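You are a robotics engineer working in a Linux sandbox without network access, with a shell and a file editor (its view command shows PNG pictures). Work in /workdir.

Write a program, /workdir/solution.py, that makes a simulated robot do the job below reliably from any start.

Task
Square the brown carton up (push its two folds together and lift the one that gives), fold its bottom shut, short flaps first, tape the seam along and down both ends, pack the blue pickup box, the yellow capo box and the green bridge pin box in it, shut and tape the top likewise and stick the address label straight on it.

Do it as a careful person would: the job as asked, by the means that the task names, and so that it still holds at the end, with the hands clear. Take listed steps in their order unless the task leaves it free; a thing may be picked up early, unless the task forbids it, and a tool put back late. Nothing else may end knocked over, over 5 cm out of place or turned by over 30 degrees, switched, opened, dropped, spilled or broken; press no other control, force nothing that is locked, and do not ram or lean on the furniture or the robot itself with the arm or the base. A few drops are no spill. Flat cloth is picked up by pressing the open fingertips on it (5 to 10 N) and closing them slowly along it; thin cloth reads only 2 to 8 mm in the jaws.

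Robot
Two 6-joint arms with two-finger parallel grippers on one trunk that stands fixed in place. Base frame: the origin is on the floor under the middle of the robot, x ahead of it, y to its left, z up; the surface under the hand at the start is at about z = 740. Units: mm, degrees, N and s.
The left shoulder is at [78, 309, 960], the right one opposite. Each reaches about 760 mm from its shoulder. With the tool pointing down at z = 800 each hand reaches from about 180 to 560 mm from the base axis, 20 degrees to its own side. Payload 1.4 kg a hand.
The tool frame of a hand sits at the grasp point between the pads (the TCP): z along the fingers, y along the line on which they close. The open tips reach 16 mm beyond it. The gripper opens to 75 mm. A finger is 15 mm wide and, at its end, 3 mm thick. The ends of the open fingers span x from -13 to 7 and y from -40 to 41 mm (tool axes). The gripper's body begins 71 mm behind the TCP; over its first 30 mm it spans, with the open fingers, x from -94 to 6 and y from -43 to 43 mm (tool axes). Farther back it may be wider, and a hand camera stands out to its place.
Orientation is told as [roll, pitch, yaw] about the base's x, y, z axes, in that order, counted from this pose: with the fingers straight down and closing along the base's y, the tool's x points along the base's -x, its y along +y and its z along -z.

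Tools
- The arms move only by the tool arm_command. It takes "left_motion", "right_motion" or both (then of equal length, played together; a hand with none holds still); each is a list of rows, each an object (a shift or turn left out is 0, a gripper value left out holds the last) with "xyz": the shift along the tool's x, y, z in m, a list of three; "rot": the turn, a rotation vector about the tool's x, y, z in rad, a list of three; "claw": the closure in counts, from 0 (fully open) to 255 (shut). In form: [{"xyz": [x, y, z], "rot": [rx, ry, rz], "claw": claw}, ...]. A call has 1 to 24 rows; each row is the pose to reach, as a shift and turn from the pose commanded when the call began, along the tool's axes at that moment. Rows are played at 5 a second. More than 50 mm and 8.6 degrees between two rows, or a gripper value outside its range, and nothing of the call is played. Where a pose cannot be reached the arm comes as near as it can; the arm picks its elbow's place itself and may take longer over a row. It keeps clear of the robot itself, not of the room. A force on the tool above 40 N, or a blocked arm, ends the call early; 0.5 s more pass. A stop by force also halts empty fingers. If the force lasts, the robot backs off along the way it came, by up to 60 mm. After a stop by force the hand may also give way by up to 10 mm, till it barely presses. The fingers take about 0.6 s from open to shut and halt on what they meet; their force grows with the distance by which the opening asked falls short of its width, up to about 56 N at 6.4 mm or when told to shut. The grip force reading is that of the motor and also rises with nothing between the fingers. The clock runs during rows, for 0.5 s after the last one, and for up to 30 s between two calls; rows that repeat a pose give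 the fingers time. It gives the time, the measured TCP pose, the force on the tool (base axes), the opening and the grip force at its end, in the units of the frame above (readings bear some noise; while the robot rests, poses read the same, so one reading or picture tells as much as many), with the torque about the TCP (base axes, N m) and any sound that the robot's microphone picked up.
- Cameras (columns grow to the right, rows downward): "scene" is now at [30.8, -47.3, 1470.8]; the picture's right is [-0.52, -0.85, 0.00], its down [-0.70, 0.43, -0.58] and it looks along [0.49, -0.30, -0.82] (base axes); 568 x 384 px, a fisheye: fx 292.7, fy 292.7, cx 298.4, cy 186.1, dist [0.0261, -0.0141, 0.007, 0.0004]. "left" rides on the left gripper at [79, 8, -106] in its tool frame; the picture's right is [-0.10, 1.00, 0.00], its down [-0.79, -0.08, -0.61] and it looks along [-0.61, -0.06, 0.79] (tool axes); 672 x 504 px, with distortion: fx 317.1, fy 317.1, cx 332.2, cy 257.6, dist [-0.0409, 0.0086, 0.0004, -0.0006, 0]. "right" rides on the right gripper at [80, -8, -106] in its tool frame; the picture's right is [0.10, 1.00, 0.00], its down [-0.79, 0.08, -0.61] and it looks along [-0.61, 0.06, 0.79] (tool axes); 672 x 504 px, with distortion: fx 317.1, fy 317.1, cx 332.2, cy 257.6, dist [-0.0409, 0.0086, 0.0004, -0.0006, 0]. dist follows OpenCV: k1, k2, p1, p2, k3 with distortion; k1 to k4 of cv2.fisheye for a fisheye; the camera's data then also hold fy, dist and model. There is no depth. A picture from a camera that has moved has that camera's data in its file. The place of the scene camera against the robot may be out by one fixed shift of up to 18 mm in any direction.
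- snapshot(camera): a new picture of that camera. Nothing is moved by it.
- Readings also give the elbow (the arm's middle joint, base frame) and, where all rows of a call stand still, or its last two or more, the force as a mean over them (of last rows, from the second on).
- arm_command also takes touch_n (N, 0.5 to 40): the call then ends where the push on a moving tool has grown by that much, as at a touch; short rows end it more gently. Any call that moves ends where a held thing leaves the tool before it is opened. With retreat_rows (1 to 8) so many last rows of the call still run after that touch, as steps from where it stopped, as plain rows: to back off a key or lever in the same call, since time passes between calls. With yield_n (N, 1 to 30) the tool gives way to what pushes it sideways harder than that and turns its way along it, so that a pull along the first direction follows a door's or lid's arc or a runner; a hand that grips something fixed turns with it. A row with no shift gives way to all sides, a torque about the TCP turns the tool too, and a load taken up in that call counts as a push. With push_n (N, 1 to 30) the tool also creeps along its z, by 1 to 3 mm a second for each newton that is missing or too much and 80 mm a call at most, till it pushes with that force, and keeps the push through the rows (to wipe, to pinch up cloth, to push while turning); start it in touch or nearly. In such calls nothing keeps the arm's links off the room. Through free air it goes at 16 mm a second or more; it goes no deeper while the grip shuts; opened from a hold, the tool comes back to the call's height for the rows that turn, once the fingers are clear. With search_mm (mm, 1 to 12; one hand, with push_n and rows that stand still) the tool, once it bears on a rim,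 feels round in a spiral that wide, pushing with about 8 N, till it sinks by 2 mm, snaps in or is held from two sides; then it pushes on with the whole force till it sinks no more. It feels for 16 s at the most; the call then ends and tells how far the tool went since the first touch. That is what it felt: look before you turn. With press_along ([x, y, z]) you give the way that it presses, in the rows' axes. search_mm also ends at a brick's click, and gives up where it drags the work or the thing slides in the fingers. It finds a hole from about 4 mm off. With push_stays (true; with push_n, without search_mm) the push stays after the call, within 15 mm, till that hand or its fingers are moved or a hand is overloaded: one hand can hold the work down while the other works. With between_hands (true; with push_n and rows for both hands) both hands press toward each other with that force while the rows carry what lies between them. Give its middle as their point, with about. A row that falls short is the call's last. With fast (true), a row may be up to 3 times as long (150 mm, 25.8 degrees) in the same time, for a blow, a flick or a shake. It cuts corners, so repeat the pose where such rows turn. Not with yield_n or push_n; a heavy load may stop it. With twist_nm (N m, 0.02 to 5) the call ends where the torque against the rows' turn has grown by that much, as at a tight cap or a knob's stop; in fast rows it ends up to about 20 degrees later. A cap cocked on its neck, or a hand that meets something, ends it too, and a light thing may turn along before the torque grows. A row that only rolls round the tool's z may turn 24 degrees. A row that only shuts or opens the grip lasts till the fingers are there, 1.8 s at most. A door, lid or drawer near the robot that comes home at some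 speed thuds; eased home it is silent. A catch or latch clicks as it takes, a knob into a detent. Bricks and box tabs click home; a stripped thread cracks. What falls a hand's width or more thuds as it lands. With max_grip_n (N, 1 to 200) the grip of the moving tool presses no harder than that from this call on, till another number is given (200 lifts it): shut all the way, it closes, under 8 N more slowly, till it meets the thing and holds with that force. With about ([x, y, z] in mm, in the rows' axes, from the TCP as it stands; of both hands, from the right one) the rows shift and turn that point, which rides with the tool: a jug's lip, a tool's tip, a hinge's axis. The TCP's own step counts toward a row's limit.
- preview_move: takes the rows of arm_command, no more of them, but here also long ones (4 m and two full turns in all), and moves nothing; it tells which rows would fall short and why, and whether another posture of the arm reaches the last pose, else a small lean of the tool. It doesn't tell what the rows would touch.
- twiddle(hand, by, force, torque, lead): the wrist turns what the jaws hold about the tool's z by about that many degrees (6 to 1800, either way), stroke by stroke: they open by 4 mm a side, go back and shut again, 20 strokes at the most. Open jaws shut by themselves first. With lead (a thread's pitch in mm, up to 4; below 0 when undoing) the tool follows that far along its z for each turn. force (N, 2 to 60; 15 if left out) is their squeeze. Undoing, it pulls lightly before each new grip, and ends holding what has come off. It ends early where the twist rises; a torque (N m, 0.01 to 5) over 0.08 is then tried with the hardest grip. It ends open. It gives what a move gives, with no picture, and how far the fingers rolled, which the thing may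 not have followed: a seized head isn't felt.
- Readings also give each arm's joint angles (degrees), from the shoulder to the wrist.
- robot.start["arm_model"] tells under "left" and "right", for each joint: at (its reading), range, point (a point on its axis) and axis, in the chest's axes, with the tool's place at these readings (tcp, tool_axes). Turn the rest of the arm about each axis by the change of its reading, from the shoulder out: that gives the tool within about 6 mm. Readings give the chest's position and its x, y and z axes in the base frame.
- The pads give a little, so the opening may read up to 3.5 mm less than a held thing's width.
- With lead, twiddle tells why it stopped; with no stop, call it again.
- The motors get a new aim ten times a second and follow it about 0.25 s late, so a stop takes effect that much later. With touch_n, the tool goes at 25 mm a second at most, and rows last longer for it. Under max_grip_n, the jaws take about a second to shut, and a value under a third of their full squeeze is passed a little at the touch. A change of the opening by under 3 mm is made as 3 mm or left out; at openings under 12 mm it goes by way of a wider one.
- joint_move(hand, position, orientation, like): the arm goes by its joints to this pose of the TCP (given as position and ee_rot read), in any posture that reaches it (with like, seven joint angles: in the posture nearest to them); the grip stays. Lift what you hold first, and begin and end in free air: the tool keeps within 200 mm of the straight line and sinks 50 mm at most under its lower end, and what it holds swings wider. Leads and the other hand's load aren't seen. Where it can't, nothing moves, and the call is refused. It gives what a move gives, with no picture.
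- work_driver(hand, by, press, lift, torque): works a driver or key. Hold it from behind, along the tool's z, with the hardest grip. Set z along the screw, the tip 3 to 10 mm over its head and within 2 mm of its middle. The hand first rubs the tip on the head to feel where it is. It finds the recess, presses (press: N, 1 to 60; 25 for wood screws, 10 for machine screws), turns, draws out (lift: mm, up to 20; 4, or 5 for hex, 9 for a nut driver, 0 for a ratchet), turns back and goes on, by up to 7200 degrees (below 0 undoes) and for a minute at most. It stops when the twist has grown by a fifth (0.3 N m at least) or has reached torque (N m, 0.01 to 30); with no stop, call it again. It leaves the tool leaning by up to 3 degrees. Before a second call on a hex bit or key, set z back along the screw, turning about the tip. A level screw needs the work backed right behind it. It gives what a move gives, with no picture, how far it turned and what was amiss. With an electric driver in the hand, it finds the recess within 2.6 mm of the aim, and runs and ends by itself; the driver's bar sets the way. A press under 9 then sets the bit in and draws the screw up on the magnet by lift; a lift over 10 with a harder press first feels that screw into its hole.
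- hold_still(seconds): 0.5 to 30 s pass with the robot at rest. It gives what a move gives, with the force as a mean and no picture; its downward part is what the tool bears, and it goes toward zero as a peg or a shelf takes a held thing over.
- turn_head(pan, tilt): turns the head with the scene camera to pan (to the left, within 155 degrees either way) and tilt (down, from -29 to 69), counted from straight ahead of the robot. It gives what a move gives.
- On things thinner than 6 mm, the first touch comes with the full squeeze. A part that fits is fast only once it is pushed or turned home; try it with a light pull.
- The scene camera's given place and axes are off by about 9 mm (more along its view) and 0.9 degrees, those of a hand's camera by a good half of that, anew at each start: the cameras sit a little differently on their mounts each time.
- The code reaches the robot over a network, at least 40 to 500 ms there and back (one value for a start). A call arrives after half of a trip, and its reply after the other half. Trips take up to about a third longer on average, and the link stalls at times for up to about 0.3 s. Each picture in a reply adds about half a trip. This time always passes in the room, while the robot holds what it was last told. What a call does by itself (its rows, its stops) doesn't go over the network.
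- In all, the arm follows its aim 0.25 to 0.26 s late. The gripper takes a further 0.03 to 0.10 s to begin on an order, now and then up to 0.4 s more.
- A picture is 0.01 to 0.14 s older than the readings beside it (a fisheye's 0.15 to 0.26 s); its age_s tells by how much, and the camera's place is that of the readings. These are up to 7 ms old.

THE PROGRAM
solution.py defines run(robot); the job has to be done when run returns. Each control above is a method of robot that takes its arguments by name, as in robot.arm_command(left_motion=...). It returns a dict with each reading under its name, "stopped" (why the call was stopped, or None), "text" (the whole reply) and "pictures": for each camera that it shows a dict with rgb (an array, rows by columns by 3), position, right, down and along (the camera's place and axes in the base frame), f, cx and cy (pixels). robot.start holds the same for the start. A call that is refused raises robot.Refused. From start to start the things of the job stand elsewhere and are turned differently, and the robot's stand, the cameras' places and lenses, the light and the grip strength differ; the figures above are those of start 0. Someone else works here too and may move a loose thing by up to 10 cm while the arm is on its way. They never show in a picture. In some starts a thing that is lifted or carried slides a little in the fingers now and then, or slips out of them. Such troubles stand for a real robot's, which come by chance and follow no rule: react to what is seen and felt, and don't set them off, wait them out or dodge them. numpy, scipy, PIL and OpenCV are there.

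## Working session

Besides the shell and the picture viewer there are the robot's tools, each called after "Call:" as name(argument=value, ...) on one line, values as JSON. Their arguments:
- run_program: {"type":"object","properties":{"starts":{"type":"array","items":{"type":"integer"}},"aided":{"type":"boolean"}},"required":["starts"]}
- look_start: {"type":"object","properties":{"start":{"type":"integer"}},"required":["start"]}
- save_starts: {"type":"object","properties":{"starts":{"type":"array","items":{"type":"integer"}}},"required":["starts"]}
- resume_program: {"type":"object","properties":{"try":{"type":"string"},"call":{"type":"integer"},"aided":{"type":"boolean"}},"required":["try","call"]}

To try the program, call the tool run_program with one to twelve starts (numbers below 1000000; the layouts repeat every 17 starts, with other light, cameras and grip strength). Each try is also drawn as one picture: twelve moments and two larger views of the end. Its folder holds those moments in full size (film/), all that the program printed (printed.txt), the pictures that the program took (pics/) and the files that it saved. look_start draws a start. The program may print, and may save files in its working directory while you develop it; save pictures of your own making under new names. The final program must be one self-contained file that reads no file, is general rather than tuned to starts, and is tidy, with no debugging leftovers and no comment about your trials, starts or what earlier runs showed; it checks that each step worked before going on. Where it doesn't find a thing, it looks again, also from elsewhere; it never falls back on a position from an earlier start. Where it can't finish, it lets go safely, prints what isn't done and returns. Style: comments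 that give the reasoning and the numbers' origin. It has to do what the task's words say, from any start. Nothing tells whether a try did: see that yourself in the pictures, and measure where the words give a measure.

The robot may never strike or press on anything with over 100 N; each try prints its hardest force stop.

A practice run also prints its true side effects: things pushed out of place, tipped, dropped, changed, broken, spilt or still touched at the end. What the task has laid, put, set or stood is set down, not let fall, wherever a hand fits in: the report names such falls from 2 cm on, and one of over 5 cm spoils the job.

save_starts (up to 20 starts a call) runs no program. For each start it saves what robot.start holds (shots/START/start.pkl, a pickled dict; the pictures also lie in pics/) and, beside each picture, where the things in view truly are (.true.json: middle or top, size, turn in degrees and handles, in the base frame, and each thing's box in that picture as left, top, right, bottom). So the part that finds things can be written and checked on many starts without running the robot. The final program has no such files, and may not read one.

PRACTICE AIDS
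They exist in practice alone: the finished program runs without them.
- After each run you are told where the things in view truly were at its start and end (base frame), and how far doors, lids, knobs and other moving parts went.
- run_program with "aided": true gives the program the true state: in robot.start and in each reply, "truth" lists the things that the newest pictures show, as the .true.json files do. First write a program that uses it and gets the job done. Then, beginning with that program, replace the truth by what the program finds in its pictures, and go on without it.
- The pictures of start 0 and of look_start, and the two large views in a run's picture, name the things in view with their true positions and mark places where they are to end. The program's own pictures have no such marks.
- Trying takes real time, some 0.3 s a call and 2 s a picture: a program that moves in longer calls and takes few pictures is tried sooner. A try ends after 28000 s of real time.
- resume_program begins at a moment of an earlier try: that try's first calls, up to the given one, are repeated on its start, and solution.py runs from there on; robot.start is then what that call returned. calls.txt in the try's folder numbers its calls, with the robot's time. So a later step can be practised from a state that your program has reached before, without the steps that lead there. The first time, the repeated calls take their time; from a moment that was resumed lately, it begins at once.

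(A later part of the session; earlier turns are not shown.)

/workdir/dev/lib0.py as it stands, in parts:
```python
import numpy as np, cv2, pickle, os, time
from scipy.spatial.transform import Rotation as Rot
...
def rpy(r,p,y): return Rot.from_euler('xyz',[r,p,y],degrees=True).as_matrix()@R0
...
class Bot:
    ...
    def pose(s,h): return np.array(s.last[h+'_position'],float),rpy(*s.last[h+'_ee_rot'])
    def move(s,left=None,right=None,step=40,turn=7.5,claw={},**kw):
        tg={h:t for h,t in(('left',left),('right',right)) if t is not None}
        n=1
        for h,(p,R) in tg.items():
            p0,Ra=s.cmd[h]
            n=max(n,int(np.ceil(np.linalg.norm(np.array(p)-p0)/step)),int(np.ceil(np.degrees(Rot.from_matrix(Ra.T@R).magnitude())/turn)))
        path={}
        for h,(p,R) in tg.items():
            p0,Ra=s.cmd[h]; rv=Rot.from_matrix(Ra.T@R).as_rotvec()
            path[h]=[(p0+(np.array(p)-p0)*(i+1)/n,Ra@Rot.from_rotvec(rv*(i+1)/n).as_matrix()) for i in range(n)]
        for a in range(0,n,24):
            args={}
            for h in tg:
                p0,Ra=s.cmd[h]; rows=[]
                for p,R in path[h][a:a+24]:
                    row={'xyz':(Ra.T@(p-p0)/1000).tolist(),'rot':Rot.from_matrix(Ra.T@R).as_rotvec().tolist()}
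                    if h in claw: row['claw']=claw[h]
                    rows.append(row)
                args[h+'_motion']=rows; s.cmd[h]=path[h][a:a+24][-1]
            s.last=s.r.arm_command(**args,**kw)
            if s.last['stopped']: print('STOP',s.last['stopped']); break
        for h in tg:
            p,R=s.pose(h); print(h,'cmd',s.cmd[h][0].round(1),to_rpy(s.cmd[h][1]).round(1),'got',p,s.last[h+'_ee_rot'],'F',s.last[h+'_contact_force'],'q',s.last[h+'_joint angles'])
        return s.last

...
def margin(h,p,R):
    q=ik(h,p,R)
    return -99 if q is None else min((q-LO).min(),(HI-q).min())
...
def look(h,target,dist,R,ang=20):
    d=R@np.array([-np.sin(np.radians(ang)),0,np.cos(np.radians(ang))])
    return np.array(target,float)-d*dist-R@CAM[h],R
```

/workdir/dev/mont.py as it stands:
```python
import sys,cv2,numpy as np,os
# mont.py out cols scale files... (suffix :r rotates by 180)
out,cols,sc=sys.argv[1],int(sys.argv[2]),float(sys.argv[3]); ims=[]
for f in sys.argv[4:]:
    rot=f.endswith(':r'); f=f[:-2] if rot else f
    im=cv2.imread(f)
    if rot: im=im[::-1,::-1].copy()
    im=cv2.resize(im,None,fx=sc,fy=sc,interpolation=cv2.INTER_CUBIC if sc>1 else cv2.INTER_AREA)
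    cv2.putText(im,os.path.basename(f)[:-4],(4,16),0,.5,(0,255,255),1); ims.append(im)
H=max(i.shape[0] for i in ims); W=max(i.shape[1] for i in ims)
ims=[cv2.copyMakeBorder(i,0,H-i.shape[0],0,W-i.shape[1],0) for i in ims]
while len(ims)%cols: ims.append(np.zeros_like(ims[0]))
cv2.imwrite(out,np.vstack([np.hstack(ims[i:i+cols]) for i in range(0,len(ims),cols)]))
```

Call:
run_program(starts=[0], aided=true)

```text
start 0: the program ran to its end; ended at 41 s after 31 calls; force stops 0; side effects: none; picture: runs/003_start0/film.png
truly, at the start (base frame, mm): brown carton middle [316.0, -141.0, 742.0], turned -73.0 degrees; blue pickup box middle [301.0, 97.0, 758.0], turned 33.0 degrees; brown carton inside top [274.0, -154.0, 818.0], turned -73.0 degrees; yellow capo box middle [437.0, 114.0, 754.0], turned 108.0 degrees; green bridge pin box middle [465.0, 1.0, 753.0], turned -165.0 degrees; address label middle [571.0, 99.0, 815.0], turned -75.0 degrees; knurled brass nut middle [256.0, 350.0, 756.0], turned -90.0 degrees; chrome dome knob middle [310.0, 360.0, 749.0], turned -90.0 degrees; brown carton left wall middle [306.0, -107.0, 748.0], turned to 2.0 degrees (shut 90.0, open 0.0); brown carton left bottom flap middle [225.0, -132.0, 748.0], turned to 0.0 degrees (shut 90.0, open 0.0); brown carton front bottom flap middle [232.0, -167.0, 742.0], turned to 0.0 degrees (shut 90.0, open 0.0); new potentiometer middle [363.0, 367.0, 758.0], turned -90.0 degrees; knurled brass nut middle [256.0, 300.0, 756.0], turned -90.0 degrees; chrome dome knob middle [310.0, 300.0, 749.0], turned -90.0 degrees; brown carton back wall middle [361.0, -284.0, 751.0], turned to 178.0 degrees (shut 90.0, open 0.0); brown carton left top flap middle [387.0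, -82.0, 748.0], turned to 0.0 degrees (shut 90.0, open 0.0)
truly, at the end (base frame, mm): brown carton middle [316.0, -141.0, 742.0], turned -73.0 degrees; blue pickup box middle [301.0, 97.0, 758.0], turned 33.0 degrees; brown carton inside top [274.0, -154.0, 818.0], turned -73.0 degrees; yellow capo box middle [437.0, 114.0, 754.0], turned 108.0 degrees; green bridge pin box middle [465.0, 1.0, 753.0], turned -165.0 degrees; address label middle [571.0, 99.0, 815.0], turned -75.0 degrees; brown carton left top flap middle [387.0, -82.0, 748.0], turned to 0.0 degrees (shut 90.0, open 0.0); brown carton left wall middle [306.0, -107.0, 748.0], turned to 2.0 degrees (shut 90.0, open 0.0); brown carton front top flap middle [401.0, -114.0, 742.0], turned to 0.0 degrees (shut 90.0, open 0.0); brown carton left bottom flap middle [225.0, -132.0, 748.0], turned to 0.0 degrees (shut 90.0, open 0.0); brown carton front bottom flap middle [232.0, -167.0, 742.0], turned to 0.0 degrees (shut 90.0, open 0.0); new potentiometer middle [363.0, 231.0, 758.0], turned -90.0 degrees; chrome dome knob middle [310.0, 240.0, 749.0], turned -90.0 degrees; cream coil cover middle [422.0, 230.0, 749.0], turned -90.0 degrees; new potentiometer middle [363.0, 299.0, 758.0], turned -90.0 degrees; chrome dome knob middle [310.0, 300.0, 749.0], turned -90.0 degrees
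truly, parts that move: brown carton left wall turns from 90 (shut) to 0 (open) degrees: 2 at the start, 2 to 2 on the way, 2 at the end; brown carton left bottom flap turns from 90 (shut) to 0 (open) degrees: 0 at the start, 0 to 0 on the way, 0 at the end; brown carton front bottom flap turns from 90 (shut) to 0 (open) degrees: 0 at the start, 0 to 0 on the way, 0 at the end; brown carton back wall turns from 90 (shut) to 0 (open) degrees: 178 at the start, 178 to 178 on the way, 178 at the end; brown carton left top flap turns from 90 (shut) to 0 (open) degrees: 0 at the start, 0 to 0 on the way, 0 at the end; brown carton back top flap turns from 90 (shut) to 0 (open) degrees: 0 at the start, 0 to 0 on the way, 0 at the end; brown carton front top flap turns from 90 (shut) to 0 (open) degrees: 0 at the start, 0 to 0 on the way, 0 at the end
0, 58.0], 'yaw': -5.0, 'tilt': 0, 'foot_top_z': [740.0, 798.0], 'handles': [[394.0, -575.0, 769.0]]}, {'name': 'label feeder', 'centre': [596.0, 106.0, 777.0], 'size': [120.0, 118.0, 75.0], 'yaw': -75.0, 'tilt': 0, 'foot_top_z': [740.0, 815.0]}]
lab 60.483360203921485
left cmd [496.2 138.7 917.4] [ -0. -50. -50.] got [496.8 137.5 922.8] [0.6, -50.5, -50.2] F [-0.2, 0.2, 0.1] q [13.1, 16.9, 0.0, 109.5, 9.3, 62.8, -25.6]
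[{'name': 'address label', 'centre': [571.0, 99.0, 815.0], 'size': [76.0, 114.0, 0.0], 'yaw': -75.0, 'tilt': 0, 'foot_top_z': [814.0, 816.0]}, {'name': 'red tape gun', 'centre': [489.0, -566.0, 769.0], 'size': [307.0, 125.0, 58.0], 'yaw': -5.0, 'tilt': 0, 'foot_top_z': [740.0, 798.0], 'handles': [[394.0, -575.0, 769.0]]}, {'name': 'label feeder', 'centre': [596.0, 106.0, 777.0], 'size': [120.0, 118.0, 75.0], 'yaw': -75.0, 'tilt': 0, 'foot_top_z': [740.0, 815.0]}]
lab 47.54530667867266
left cmd [494.6  78.6 903.4] [ -0. -55.  15.] got [493.9  80.1 905.8] [-0.5, -55.4, 14.6] F [-1.3, 0.8, -0.7] q [37.2, 24.8, 0.0, 104.4, 8.5, 129.9, 35.6]
[{'name': 'address label', 'centre': [571.0, 99.0, 815.0], 'size': [76.0, 114.0, 0.0], 'yaw': -75.0, 'tilt': 0, 'foot_top_z': [814.0, 816.0]}, {'name': 'red tape gun', 'centre': [489.0, -566.0, 769.0], 'size': [307.0, 125.0, 58.0], 'yaw': -5.0, 'tilt': 0, 'foot_top_z': [740.0, 798.0], 'handles': [[394.0, -575.0, 769.0]]}, {'name': 'label feeder', 'centre': [596.0, 106.0, 777.0], 'size': [120.0, 118.0, 75.0], 'yaw': -75.0, 'tilt': 0, 'foot_top_z': [740.0, 815.0]}]
left cmd [ 350.  200. 1000.] [ -0. -50. -90.] got [347.8 200.8 999.6] [-0.1, -49.2, -90.1] F [-1.5, -0.5, -0.7] q [0.4, 3.5, 0.0, 102.1, 74.3, 40.8, -89.6]
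right cmd [350. -80. 930.] [-0.  0.  0.] got [348.  -83.1 931.6] [-0.1, -0.5, 0.3] F [-1.3, -1.8, 0.1] q [33.3, 28.0, 0.0, 80.5, 71.2, 90.4, 33.0]
right cmd [350. -80. 930.] [ 0.  0. 90.] got [351.3 -80.8 926.8] [0.6, 0.6, 89.4] F [1.1, 1.2, 0.4] q [42.0, 28.4, 0.0, 81.2, 71.3, 90.0, -47.3]
solution.py:74: UserWarning: Gimbal lock detected. Setting third angle to zero since it is not possible to uniquely determine all angles.
  b.move(right=([350,-80,930],R)); r=robot.snapshot(camera='left')
right cmd [350. -80. 930.] [ -0. -90.   0.] got [351.2 -79.2 930.2] [116.0, -89.5, -115.8] F [0.0, -0.8, 1.6] q [60.4, 17.2, 0.0, 157.9, -85.5, 150.3, 0.1]
right cmd [350. -80. 930.] [ 90. -90.   0.] got [347.9 -78.5 930.9] [129.8, -89.9, -40.0] F [-1.6, -1.3, 0.3] q [10.8, 21.8, 0.0, 148.4, -80.7, 11.0, 0.6]
```

```bash
cd /workdir; P=runs/003_start0/pics; ls $P/*.png | xargs -n1 basename | tr '\n' ' '; F=($(ls $P/*.png | tail -n +4)); python3 dev/mont.py tmp/m.png 2 1.2 ${F[1]}:r ${F[2]}:r ${F[3]}:r ${F[4]}:r;  python3 dev/mont.py tmp/m2.png 2 1.2 ${F[5]}:r ${F[6]}:r ${F[7]}:r ${F[9]}:r; python3 dev/mont.py tmp/m3.png 3 0.8 ${F[8]}:r ${F[10]}:r ${F[11]}:r ${F[12]}:r ${F[13]}:r ${F[14]}:r
```

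```text
000_left.png 000_right.png 000_scene.png 002_right.png 004_right.png 007_right.png 009_right.png 011_right.png 014_right.png 016_right.png 018_right.png 021_left.png 023_left.png 025_left.png 029_left.png 032_left.png 034_left.png 037_left.png 
```

View /workdir/tmp/m.png

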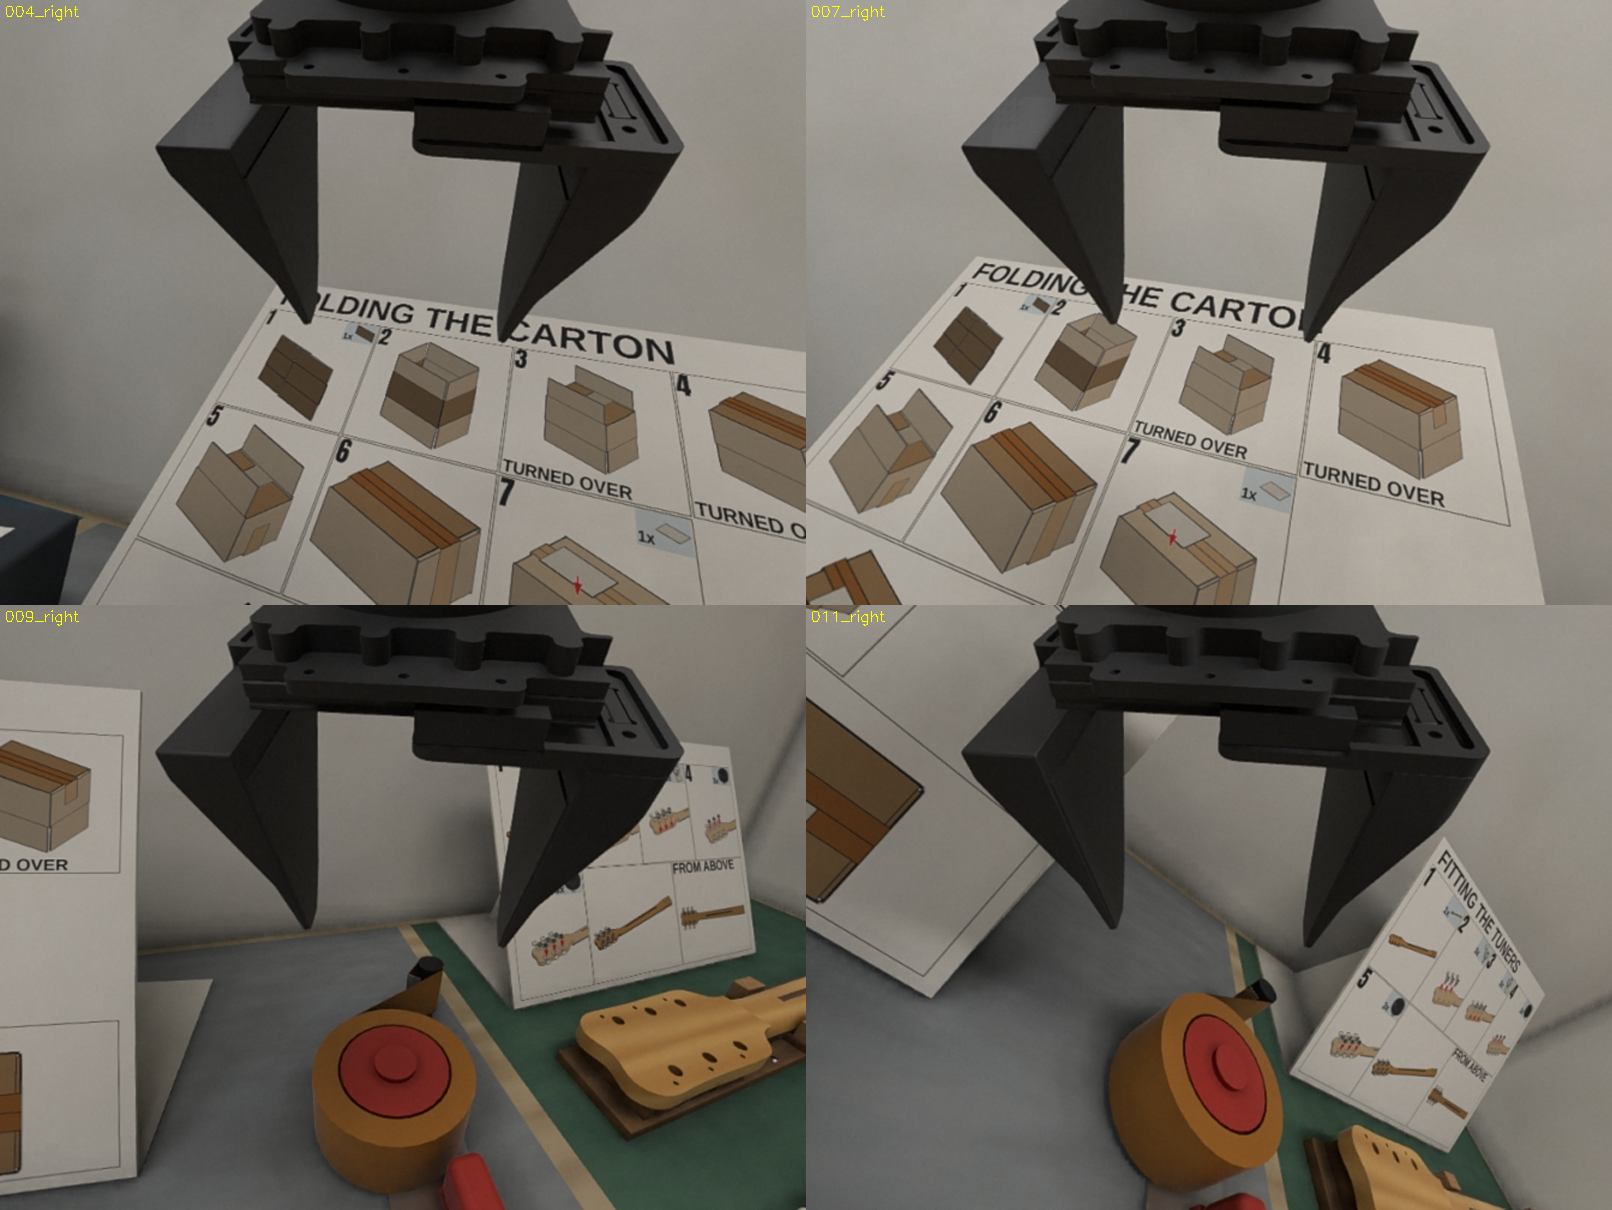

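View /workdir/tmp/m2.png

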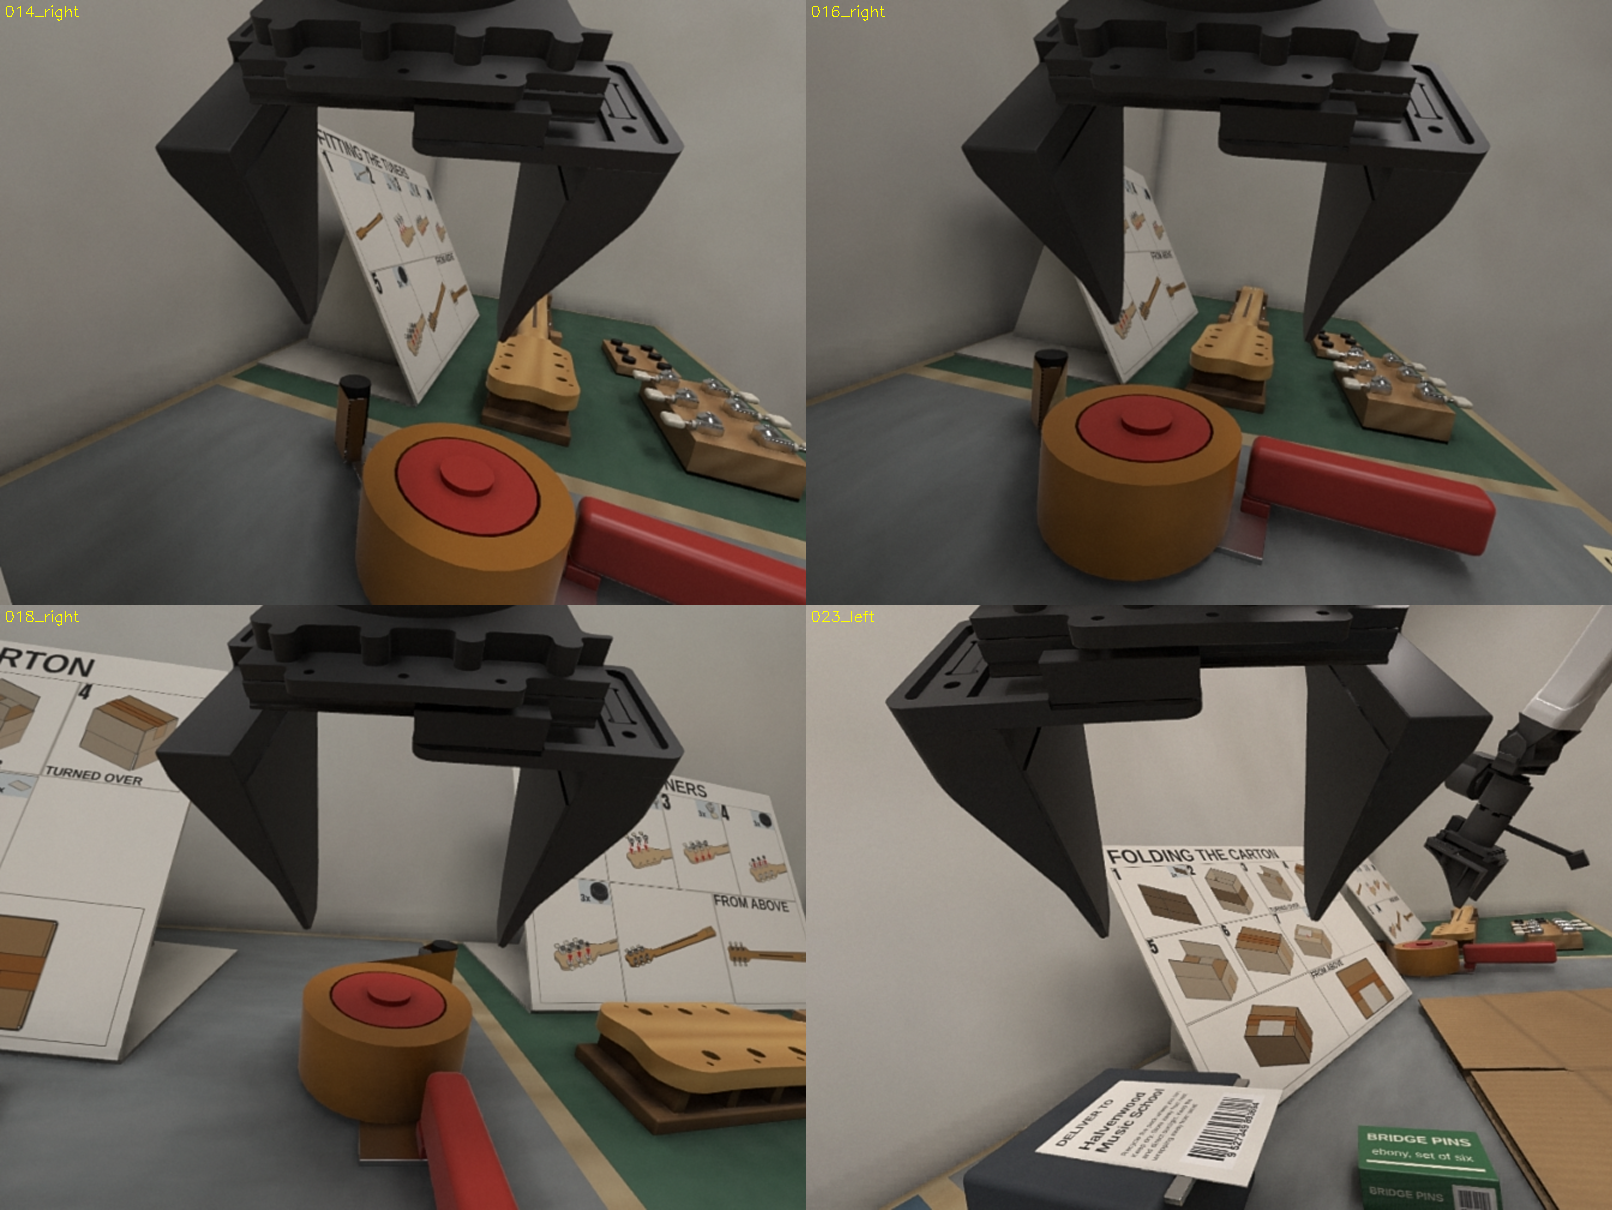

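View /workdir/tmp/m3.png

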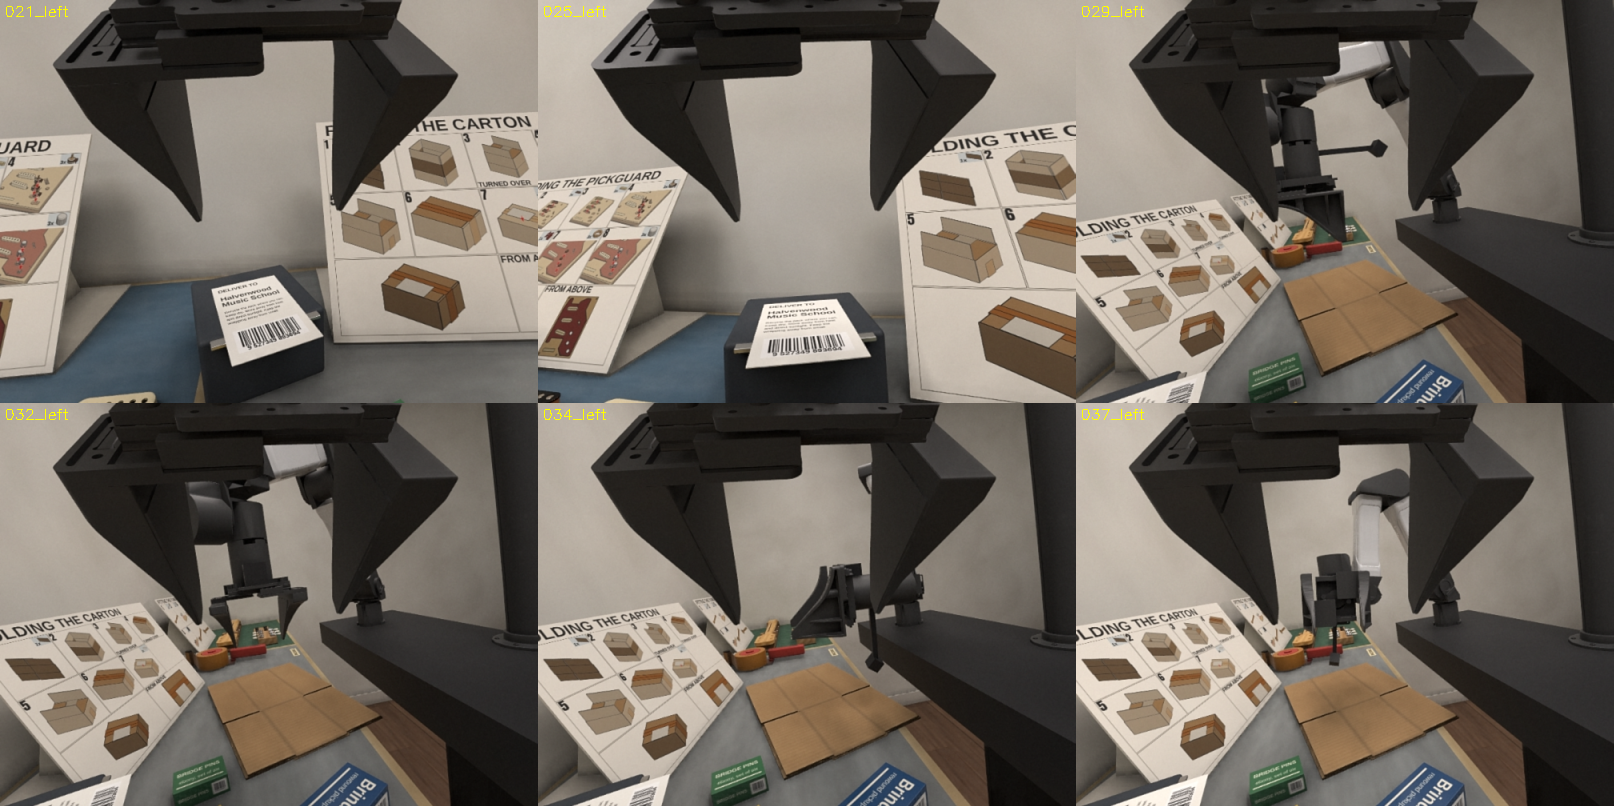

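```bash
cd /workdir; cat dev/lib0.py > solution.py; cat >> solution.py <<'E'
def run(robot):
    b=Bot(robot)
    h='right'
    for t,d,R,ang in [([500,-566,770],330,rpy(0,-5,-20),20),([600,-590,770],260,rpy(0,-15,-25),10)]:
        p,R=look(h,t,d,R,ang); print(margin(h,p,R))
        b.move(**{h:(p,R)}); r=robot.snapshot(camera=h)
    R=rpy(0,0,-5)
    b.move(right=([400,-575,850],R)); r=robot.snapshot(camera=h)
    b.move(right=([400,-575,768],R),step=20); r=robot.snapshot(camera=h)
    r=b.move(right=([400,-575,768],R),claw={'right':255});  r=robot.hold_still(seconds=1); print(r['right_grip_width'],r['right_grip_force'])
    r=b.move(right=([400,-575,900],R),step=20); r=robot.snapshot(camera=h); print([t for t in r['truth'] if 'gun' in t['name']])
    b.move(right=([300,-330,930],rpy(0,0,90)))
    r=robot.snapshot(camera=h); print([t for t in r['truth'] if 'gun' in t['name']])
    for t,d,R in [([310,-150,930],300,rpy(0,-10,-30)),([320,-100,930],220,rpy(0,-10,-30)),([320,-100,930],180,rpy(0,-50,-90)),([320,-100,930],180,rpy(0,-60,-120))]:
        p,R=look('left',t,d,R,10); print(margin('left',p,R))
        b.move(left=(p,R)); r=robot.snapshot(camera='left')
    r=robot.snapshot(camera='scene')
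    print([t for t in r['truth'] if 'gun' in t['name']])
E
cat > dev/short.sh <<'E'
#!/bin/bash
# newest run folder
ls -dt /workdir/runs/*/ | head -1
E
chmod +x dev/short.sh
```

```text
(no output)
```

Call:
run_program(starts=[0], aided=true)

```text
start 0: the program ran to its end; ended at 22 s after 23 calls; force stops 0; side effects: none; picture: runs/004_start0/film.png
truly, at the start (base frame, mm): brown carton middle [316.0, -141.0, 742.0], turned -73.0 degrees; blue pickup box middle [301.0, 97.0, 758.0], turned 33.0 degrees; brown carton inside top [274.0, -154.0, 818.0], turned -73.0 degrees; yellow capo box middle [437.0, 114.0, 754.0], turned 108.0 degrees; green bridge pin box middle [465.0, 1.0, 753.0], turned -165.0 degrees; address label middle [571.0, 99.0, 815.0], turned -75.0 degrees; knurled brass nut middle [256.0, 350.0, 756.0], turned -90.0 degrees; chrome dome knob middle [310.0, 360.0, 749.0], turned -90.0 degrees; brown carton left wall middle [306.0, -107.0, 748.0], turned to 2.0 degrees (shut 90.0, open 0.0); brown carton left bottom flap middle [225.0, -132.0, 748.0], turned to 0.0 degrees (shut 90.0, open 0.0); brown carton front bottom flap middle [232.0, -167.0, 742.0], turned to 0.0 degrees (shut 90.0, open 0.0); new potentiometer middle [363.0, 367.0, 758.0], turned -90.0 degrees; knurled brass nut middle [256.0, 300.0, 756.0], turned -90.0 degrees; chrome dome knob middle [310.0, 300.0, 749.0], turned -90.0 degrees; brown carton back wall middle [361.0, -284.0, 751.0], turned to 178.0 degrees (shut 90.0, open 0.0); brown carton left top flap middle [387.0, -82.0, 748.0], turned to 0.0 degrees (shut 90.0, open 0.0)
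truly, at the end (base frame, mm): brown carton middle [316.0, -141.0, 742.0], turned -73.0 degrees; blue pickup box middle [301.0, 97.0, 758.0], turned 33.0 degrees; brown carton inside top [274.0, -154.0, 818.0], turned -73.0 degrees; yellow capo box middle [437.0, 114.0, 754.0], turned 108.0 degrees; green bridge pin box middle [465.0, 1.0, 753.0], turned -165.0 degrees; address label middle [571.0, 99.0, 815.0], turned -75.0 degrees; knurled brass nut middle [256.0, 300.0, 756.0], turned -90.0 degrees; knurled brass nut middle [256.0, 350.0, 756.0], turned -90.0 degrees; nut rail middle [256.0, 300.0, 747.0], turned -90.0 degrees; chrome dome knob middle [310.0, 300.0, 749.0], turned -90.0 degrees; chrome dome knob middle [310.0, 240.0, 749.0], turned -90.0 degrees; chrome dome knob middle [310.0, 360.0, 749.0], turned -90.0 degrees; new potentiometer middle [363.0, 299.0, 758.0], turned -90.0 degrees; new potentiometer middle [363.0, 231.0, 758.0], turned -90.0 degrees; new potentiometer middle [363.0, 367.0, 758.0], turned -90.0 degrees; bare single coil middle [422.0, 345.0, 749.0], turned -90.0 degrees
truly, parts that move: brown carton left wall turns from 90 (shut) to 0 (open) degrees: 2 at the start, 2 to 2 on the way, 2 at the end; brown carton left bottom flap turns from 90 (shut) to 0 (open) degrees: 0 at the start, 0 to 0 on the way, 0 at the end; brown carton front bottom flap turns from 90 (shut) to 0 (open) degrees: 0 at the start, 0 to 0 on the way, 0 at the end; brown carton back wall turns from 90 (shut) to 0 (open) degrees: 178 at the start, 178 to 178 on the way, 178 at the end; brown carton left top flap turns from 90 (shut) to 0 (open) degrees: 0 at the start, 0 to 0 on the way, 0 at the end; brown carton right wall turns from 90 (shut) to 0 (open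) degrees: 2 at the start, 2 to 2 on the way, 2 at the end; brown carton right top flap turns from 90 (shut) to 0 (open) degrees: -0 at the start, -0 to -0 on the way, -0 at the end; brown carton back bottom flap turns from 90 (shut) to 0 (open) degrees: 0 at the start, 0 to 0 on the way, 0 at the end
-99
right cmd [ 455.3 -541.2  970.5] [  0.  -5. -20.] got [ 435.5 -499.1  976.5] [-0.5, -5.1, -18.1] F [-3.2, 2.4, -1.0] q [-27.1, 44.5, 0.0, 42.7, 87.7, 89.7, -9.0]
-99
right cmd [ 598.7 -580.6  924. ] [  0. -15. -25.] got [ 450.8 -504.6  968.9] [-0.5, -6.4, -18.3] F [-2.4, 1.5, -0.5] q [-27.0, 48.6, 0.0, 37.1, 87.9, 89.5, -8.6]
right cmd [ 400. -575.  850.] [ 0.  0. -5.] got [ 247.3 -517.2  921.7] [3.4, 8.3, 1.6] F [1.9, -0.6, -0.5] q [-41.4, 18.9, 0.0, 97.9, 71.5, 93.2, -42.5]
right cmd [ 400. -575.  768.] [ 0.  0. -5.] got [ 237.1 -514.   844.5] [2.6, 7.4, 1.4] F [0.1, 0.3, 0.6] q [-42.3, 22.0, 0.0, 112.2, 53.0, 93.2, -43.3]
right cmd [ 400. -575.  768.] [ 0.  0. -5.] got [ 234.7 -513.9  843.1] [2.7, 7.6, 1.6] F [-0.8, 0.4, -0.4] q [-42.4, 22.0, 0.0, 112.7, 52.7, 93.3, -43.7]
0.0 38.4
right cmd [ 400. -575.  900.] [ 0.  0. -5.] got [ 252.6 -519.9  964.5] [3.5, 8.7, 2.1] F [-0.8, 0.2, -1.1] q [-41.1, 19.1, 0.0, 88.0, 81.7, 93.3, -42.6]
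[]
right cmd [ 300. -330.  930.] [ 0.  0. 90.] got [ 196.8 -412.1  997.2] [7.1, 4.0, 46.8] F [0.3, -0.4, -1.0] q [-24.3, -11.7, 0.0, 112.4, 87.3, 91.5, -70.8]
[]
-99
left cmd [ 300.5 -153.7 1121.2] [  0. -10. -30.] got [ 288.7  209.3 1047.3] [-0.6, -3.9, -11.6] F [-1.1, 1.0, -1.7] q [20.2, 2.0, 0.0, 86.5, 87.5, 90.0, 8.5]
-99
left cmd [ 334.2 -117.4 1046.1] [ -0. -10. -30.] got [301.3 252.2 972.9] [0.0, -3.5, -11.0] F [-0.4, -1.0, -0.3] q [11.2, 0.6, 0.0, 105.1, 70.8, 90.0, 0.2]
55.43627613929758
left cmd [ 312.   -76.1 1012.4] [  0. -50. -90.] got [266.5 288.4 944.9] [-6.5, -46.1, -66.4] F [0.3, -0.6, -0.3] q [-22.2, -11.6, 0.0, 127.7, 71.7, 44.1, -94.6]
22.170291574638043
left cmd [ 332.   -63.2 1007. ] [   0.  -60. -120.] got [270.1 292.2 941.1] [-10.9, -52.0, -74.6] F [-1.0, -1.5, -0.7] q [-24.7, 2.3, 0.0, 120.4, 84.7, 42.9, -116.8]
[]
```

```bash
cd /workdir; python3 - <<'E'
s=open('dev/lib0.py').read()
s=s.replace("import numpy as np,","import warnings; warnings.simplefilter('ignore')\nimport numpy as np,")
s=s.replace("""        for a in range(0,n,24):
            args={}""","""        for h in tg:
            m=min(margin(h,p,R) for p,R in path[h])
            if m<0: print('UNREACHABLE',h,tg[h][0],m); return s.last
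        for a in range(0,n,24):
            args={}""")
s=s.replace("if s.last['stopped']: print('STOP',s.last['stopped']); break","""if s.last['stopped']:
                print('STOP',s.last['stopped'])
                for h in tg: s.cmd[h]=s.pose(h)
                break""")
s+='''
def tr(r,name):
    for t in r.get('truth',[]):
        if t['name']==name: return t
'''
open('dev/lib0.py','w').write(s)
E
cat dev/lib0.py > solution.py; cat >> solution.py <<'E'
def run(robot):
    b=Bot(robot)
    h='right'
    R=rpy(0,0,-5)
    b.move(right=([400,-520,880],rpy(0,-10,-20))); r=robot.snapshot(camera=h)
    b.move(right=([400,-575,840],R)); r=robot.snapshot(camera=h)
    b.move(right=([400,-575,768],R),step=20); r=robot.snapshot(camera=h)
    r=b.move(right=([400,-575,768],R),claw={'right':255});  r=robot.hold_still(seconds=1); print(r['right_grip_width'],r['right_grip_force'])
    r=b.move(right=([400,-560,850],R),step=20); r=robot.snapshot(camera=h); print([t for t in r['truth'] if 'gun' in t['name']])
    b.move(right=([300,-230,880],rpy(0,0,90)))
    r=robot.snapshot(camera=h); print([t for t in r['truth'] if 'gun' in t['name']])
    for t,d,R in [([320,0,880],220,rpy(0,-25,-60)),([320,20,880],170,rpy(0,-25,-60)),([320,20,880],180,rpy(0,-70,-90)),([320,20,880],180,rpy(0,-60,-120))]:
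        p,R=look('left',t,d,R,10); print(margin('left',p,R))
        b.move(left=(p,R)); r=robot.snapshot(camera='left')
    r=robot.snapshot(camera='scene')
    print([t for t in r['truth'] if 'gun' in t['name']])
E
python3 - <<'E'
import sys; sys.path.insert(0,'/workdir/dev')
from lib0 import *
for t,d,R in [([320,0,880],220,rpy(0,-25,-60)),([320,20,880],170,rpy(0,-25,-60)),([320,20,880],180,rpy(0,-70,-90)),([320,20,880],180,rpy(0,-60,-120))]:
    p,R=look('left',t,d,R,10); print(p,margin('left',p,R))
print(margin('right',[400,-520,880],rpy(0,-10,-20)),margin('right',[400,-575,840],rpy(0,0,-5)),margin('right',[300,-230,880],rpy(0,0,90)))
E
```

```text
[308.17631423   4.47922448 997.531667  ] 32.821486538638595
[ 3.22515725e+02 -3.57363761e-01  9.56574065e+02] 41.29989213167584
[312.          70.63838642 949.23825383] 25.500974083600823
[331.99478624  56.77557919 956.9796327 ] 10.327996990289037
34.99182069220871 21.947137861234694 35.921535335430875
```

Call:
run_program(starts=[0], aided=true)

```text
start 0: the program ran to its end; ended at 22 s after 21 calls; force stops 0; side effects: order gun is still touched; picture: runs/005_start0/film.png
truly, at the start (base frame, mm): brown carton middle [316.0, -141.0, 742.0], turned -73.0 degrees; blue pickup box middle [301.0, 97.0, 758.0], turned 33.0 degrees; brown carton inside top [274.0, -154.0, 818.0], turned -73.0 degrees; yellow capo box middle [437.0, 114.0, 754.0], turned 108.0 degrees; green bridge pin box middle [465.0, 1.0, 753.0], turned -165.0 degrees; address label middle [571.0, 99.0, 815.0], turned -75.0 degrees; knurled brass nut middle [256.0, 350.0, 756.0], turned -90.0 degrees; chrome dome knob middle [310.0, 360.0, 749.0], turned -90.0 degrees; brown carton left wall middle [306.0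, -107.0, 748.0], turned to 2.0 degrees (shut 90.0, open 0.0); brown carton left bottom flap middle [225.0, -132.0, 748.0], turned to 0.0 degrees (shut 90.0, open 0.0); brown carton front bottom flap middle [232.0, -167.0, 742.0], turned to 0.0 degrees (shut 90.0, open 0.0); new potentiometer middle [363.0, 367.0, 758.0], turned -90.0 degrees; knurled brass nut middle [256.0, 300.0, 756.0], turned -90.0 degrees; chrome dome knob middle [310.0, 300.0, 749.0], turned -90.0 degrees; brown carton back wall middle [361.0, -284.0, 751.0], turned to 178.0 degrees (shut 90.0, open 0.0); brown carton left top flap middle [387.0, -82.0, 748.0], turned to 0.0 degrees (shut 90.0, open 0.0)
truly, at the end (base frame, mm): blue pickup box middle [301.0, 97.0, 758.0], turned 33.0 degrees; yellow capo box middle [437.0, 114.0, 754.0], turned 108.0 degrees; green bridge pin box middle [465.0, 1.0, 753.0], turned -165.0 degrees; address label middle [571.0, 99.0, 815.0], turned -75.0 degrees; red tape gun middle [278.0, -152.0, 864.0], turned 94.0 degrees; brown carton back wall middle [361.0, -284.0, 751.0], turned to 178.0 degrees (shut 90.0, open 0.0); brown carton back bottom flap middle [276.0, -310.0, 751.0], turned to 0.0 degrees (shut 90.0, open 0.0); brown carton front bottom flap middle [232.0, -167.0, 742.0], turned to 0.0 degrees (shut 90.0, open 0.0); brown carton left wall middle [306.0, -107.0, 748.0], turned to 2.0 degrees (shut 90.0, open 0.0); brown carton left bottom flap middle [225.0, -132.0, 748.0], turned to 0.0 degrees (shut 90.0, open 0.0); brown carton back top flap middle [446.0, -257.0, 751.0], turned to 0.0 degrees (shut 90.0, open 0.0); brown carton front top flap middle [401.0, -114.0, 742.0], turned to 0.0 degrees (shut 90.0, open 0.0); brown carton left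 top flap middle [387.0, -82.0, 748.0], turned to 0.0 degrees (shut 90.0, open 0.0); new potentiometer middle [363.0, 231.0, 758.0], turned -90.0 degrees; chrome dome knob middle [310.0, 240.0, 749.0], turned -90.0 degrees; cream coil cover middle [422.0, 230.0, 749.0], turned -90.0 degrees
truly, parts that move: brown carton left wall turns from 90 (shut) to 0 (open) degrees: 2 at the start, 2 to 2 on the way, 2 at the end; brown carton left bottom flap turns from 90 (shut) to 0 (open) degrees: 0 at the start, 0 to 0 on the way, 0 at the end; brown carton front bottom flap turns from 90 (shut) to 0 (open) degrees: 0 at the start, 0 to 0 on the way, 0 at the end; brown carton back wall turns from 90 (shut) to 0 (open) degrees: 178 at the start, 178 to 178 on the way, 178 at the end; brown carton left top flap turns from 90 (shut) to 0 (open) degrees: 0 at the start, 0 to 0 on the way, 0 at the end; brown carton back bottom flap turns from 90 (shut) to 0 (open) degrees: 0 at the start, 0 to 0 on the way, 0 at the end; brown carton back top flap turns from 90 (shut) to 0 (open) degrees: 0 at the start, 0 to 0 on the way, 0 at the end; brown carton right wall turns from 90 (shut) to 0 (open) degrees: 2 at the start, 2 to 2 on the way, 2 at the end
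right cmd [ 400. -520.  880.] [  0. -10. -20.] got [ 395.7 -516.5  881.2] [-0.4, -9.8, -20.1] F [-2.1, 2.3, 0.1] q [-32.2, 31.2, 0.0, 86.4, 52.8, 88.3, -12.0]
right cmd [ 400. -575.  840.] [ 0.  0. -5.] got [ 400.6 -572.5  843.5] [0.0, -0.4, -5.1] F [-2.6, 2.3, 0.3] q [-35.8, 50.6, 0.0, 63.2, 66.0, 89.8, -30.6]
right cmd [ 400. -575.  768.] [ 0.  0. -5.] got [ 404.2 -576.   777. ] [-0.2, -0.7, -5.2] F [0.6, 0.3, -0.2] q [-35.9, 56.3, 0.0, 68.0, 55.0, 89.8, -30.7]
right cmd [ 400. -575.  768.] [ 0.  0. -5.] got [ 404.6 -576.8  775.4] [-0.5, -0.8, -5.2] F [0.8, 0.4, 1.1] q [-35.8, 56.3, 0.0, 68.3, 54.4, 90.1, -30.6]
21.8 55.7
right cmd [ 400. -560.  850.] [ 0.  0. -5.] got [ 386.3 -556.9  827.6] [1.5, 4.0, -4.8] F [-1.3, 0.3, -3.9] q [-34.9, 51.1, 0.0, 66.8, 66.3, 90.7, -30.0]
[{'name': 'red tape gun', 'centre': [467.0, -542.0, 813.0], 'size': [307.0, 125.0, 58.0], 'yaw': 0.0, 'tilt': 5, 'foot_top_z': [770.0, 856.0], 'handles': [[374.0, -559.0, 820.0]]}]
right cmd [ 300. -230.  880.] [ 0.  0. 90.] got [ 297.6 -236.9  874.1] [1.1, 2.0, 89.3] F [0.7, -0.6, -4.6] q [25.0, 4.8, 0.0, 124.9, 52.2, 91.3, -64.2]
[{'name': 'red tape gun', 'centre': [278.0, -152.0, 864.0], 'size': [307.0, 125.0, 58.0], 'yaw': 94.0, 'tilt': 4, 'foot_top_z': [824.0, 904.0], 'handles': [[302.0, -244.0, 870.0]]}]
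32.821486538638595
left cmd [308.2   4.5 997.5] [  0. -25. -60.] got [305.8   8.2 996.6] [-0.7, -24.4, -58.9] F [-0.6, 2.4, -1.3] q [48.9, 11.3, 0.0, 89.0, 55.7, 85.2, -9.2]
41.29989213167584
left cmd [ 3.225e+02 -4.000e-01  9.566e+02] [  0. -25. -60.] got [320.3  -3.3 962.4] [0.1, -25.4, -60.2] F [-0.6, -0.5, -0.1] q [48.5, 14.4, 0.0, 93.2, 47.5, 85.1, -10.6]
25.500974083600823
left cmd [312.   70.6 949.2] [ -0. -70. -90.] got [311.6  69.8 948.5] [-0.9, -69.6, -88.9] F [-0.3, -0.6, -0.1] q [19.6, -5.4, 0.0, 137.6, 5.4, 28.1, -43.8]
10.327996990289037
left cmd [332.   56.8 957. ] [   0.  -60. -120.] got [330.4  57.8 958.3] [-0.8, -60.7, -118.7] F [-1.7, 0.2, -1.1] q [22.1, 24.1, 0.0, 91.3, 77.6, 30.1, -104.5]
[{'name': 'red tape gun', 'centre': [278.0, -152.0, 864.0], 'size': [307.0, 125.0, 58.0], 'yaw': 94.0, 'tilt': 4, 'foot_top_z': [824.0, 904.0], 'handles': [[302.0, -244.0, 870.0]]}]
```

```bash
cd /workdir; P=runs/005_start0/pics; F=($(ls $P/*.png | tail -n +4)); echo ${F[@]}; python3 dev/mont.py tmp/m.png 3 0.85 ${F[1]}:r ${F[2]}:r ${F[4]}:r ${F[5]}:r ${F[6]}:r ${F[8]}:r
```

```text
runs/005_start0/pics/002_right.png runs/005_start0/pics/004_right.png runs/005_start0/pics/007_right.png runs/005_start0/pics/011_right.png runs/005_start0/pics/014_right.png runs/005_start0/pics/016_left.png runs/005_start0/pics/018_left.png runs/005_start0/pics/021_left.png runs/005_start0/pics/023_left.png runs/005_start0/pics/024_scene.png
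```

View /workdir/tmp/m.png

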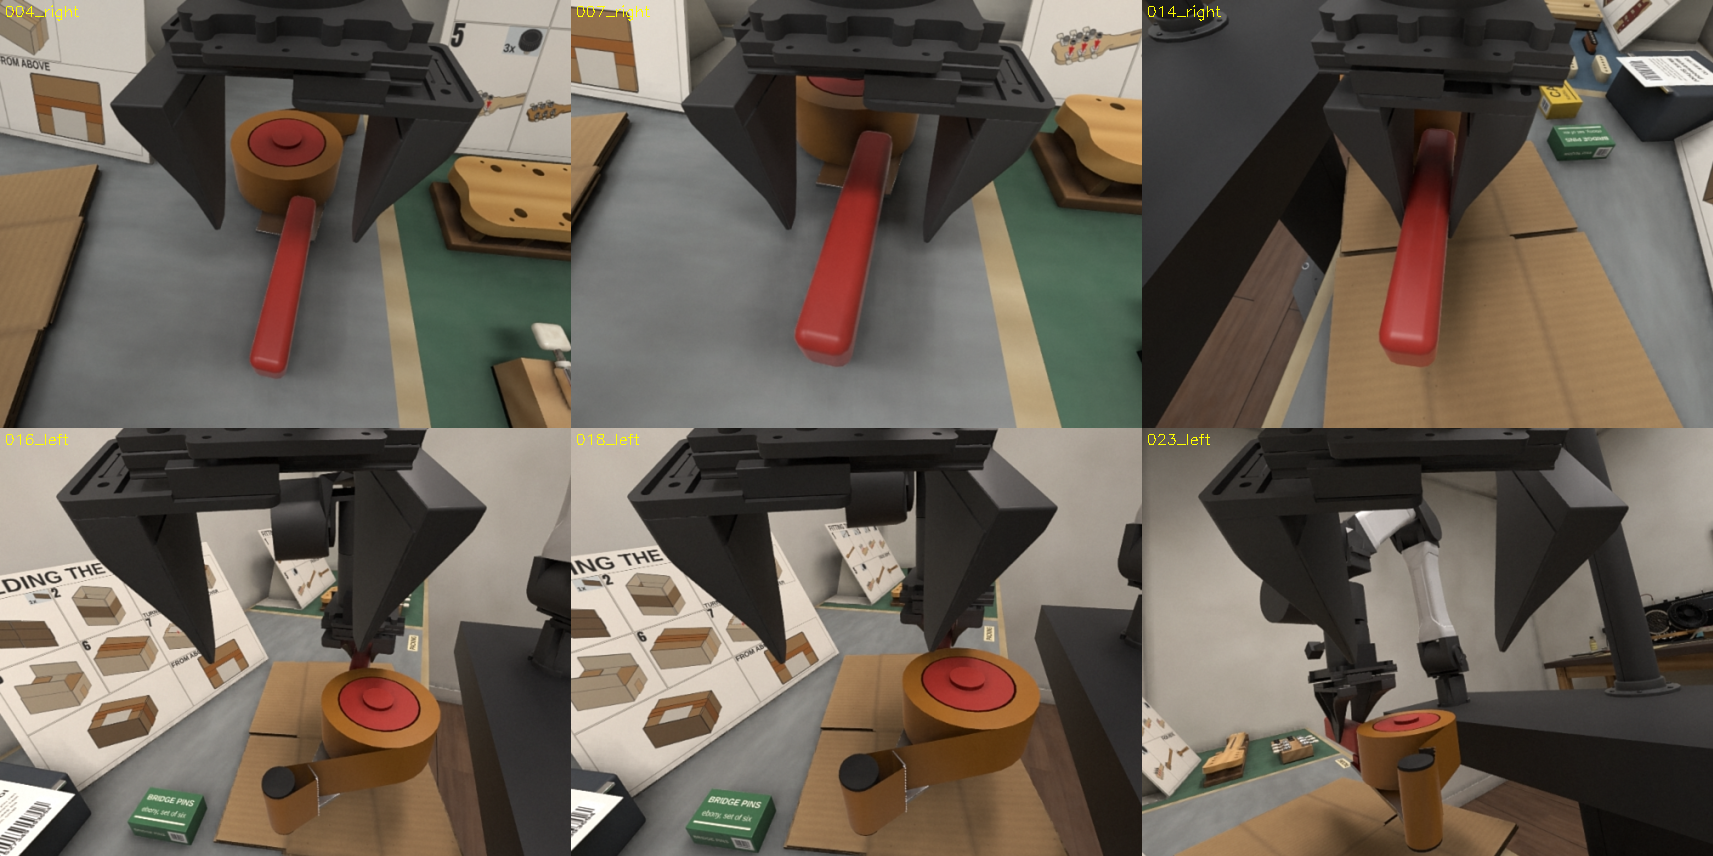

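```bash
cd /workdir; python3 - <<'E'
import cv2,numpy as np
P='runs/005_start0/pics/'
def crop(f,box,s):
    im=cv2.imread(P+f)[::-1,::-1]; x0,y0,x1,y1=box
    c=cv2.resize(im[y0:y1,x0:x1],None,fx=s,fy=s,interpolation=cv2.INTER_CUBIC)
    return (255*(c/255.)**0.7).astype(np.uint8)
a=crop('018_left.png',(295,340,455,500),4); b=crop('021_left.png',(220,300,420,500),3.2)
cv2.imwrite('tmp/m.png',np.hstack([a,b]))
E
cat runs/005_start0/pics/018_left.json
```

```text
{"position": [268.9, 101.2, 1024.9], "right": [0.9062, 0.4206, 0.0432], "down": [0.1562, -0.428, 0.8902], "along": [0.3929, -0.7999, -0.4536], "f": 317.1, "cx": 332.2, "cy": 257.6, "fy": 317.1, "dist": [-0.0409, 0.0086, 0.0004, -0.0006, 0], "model": "radial", "age_s": 0.05}
```

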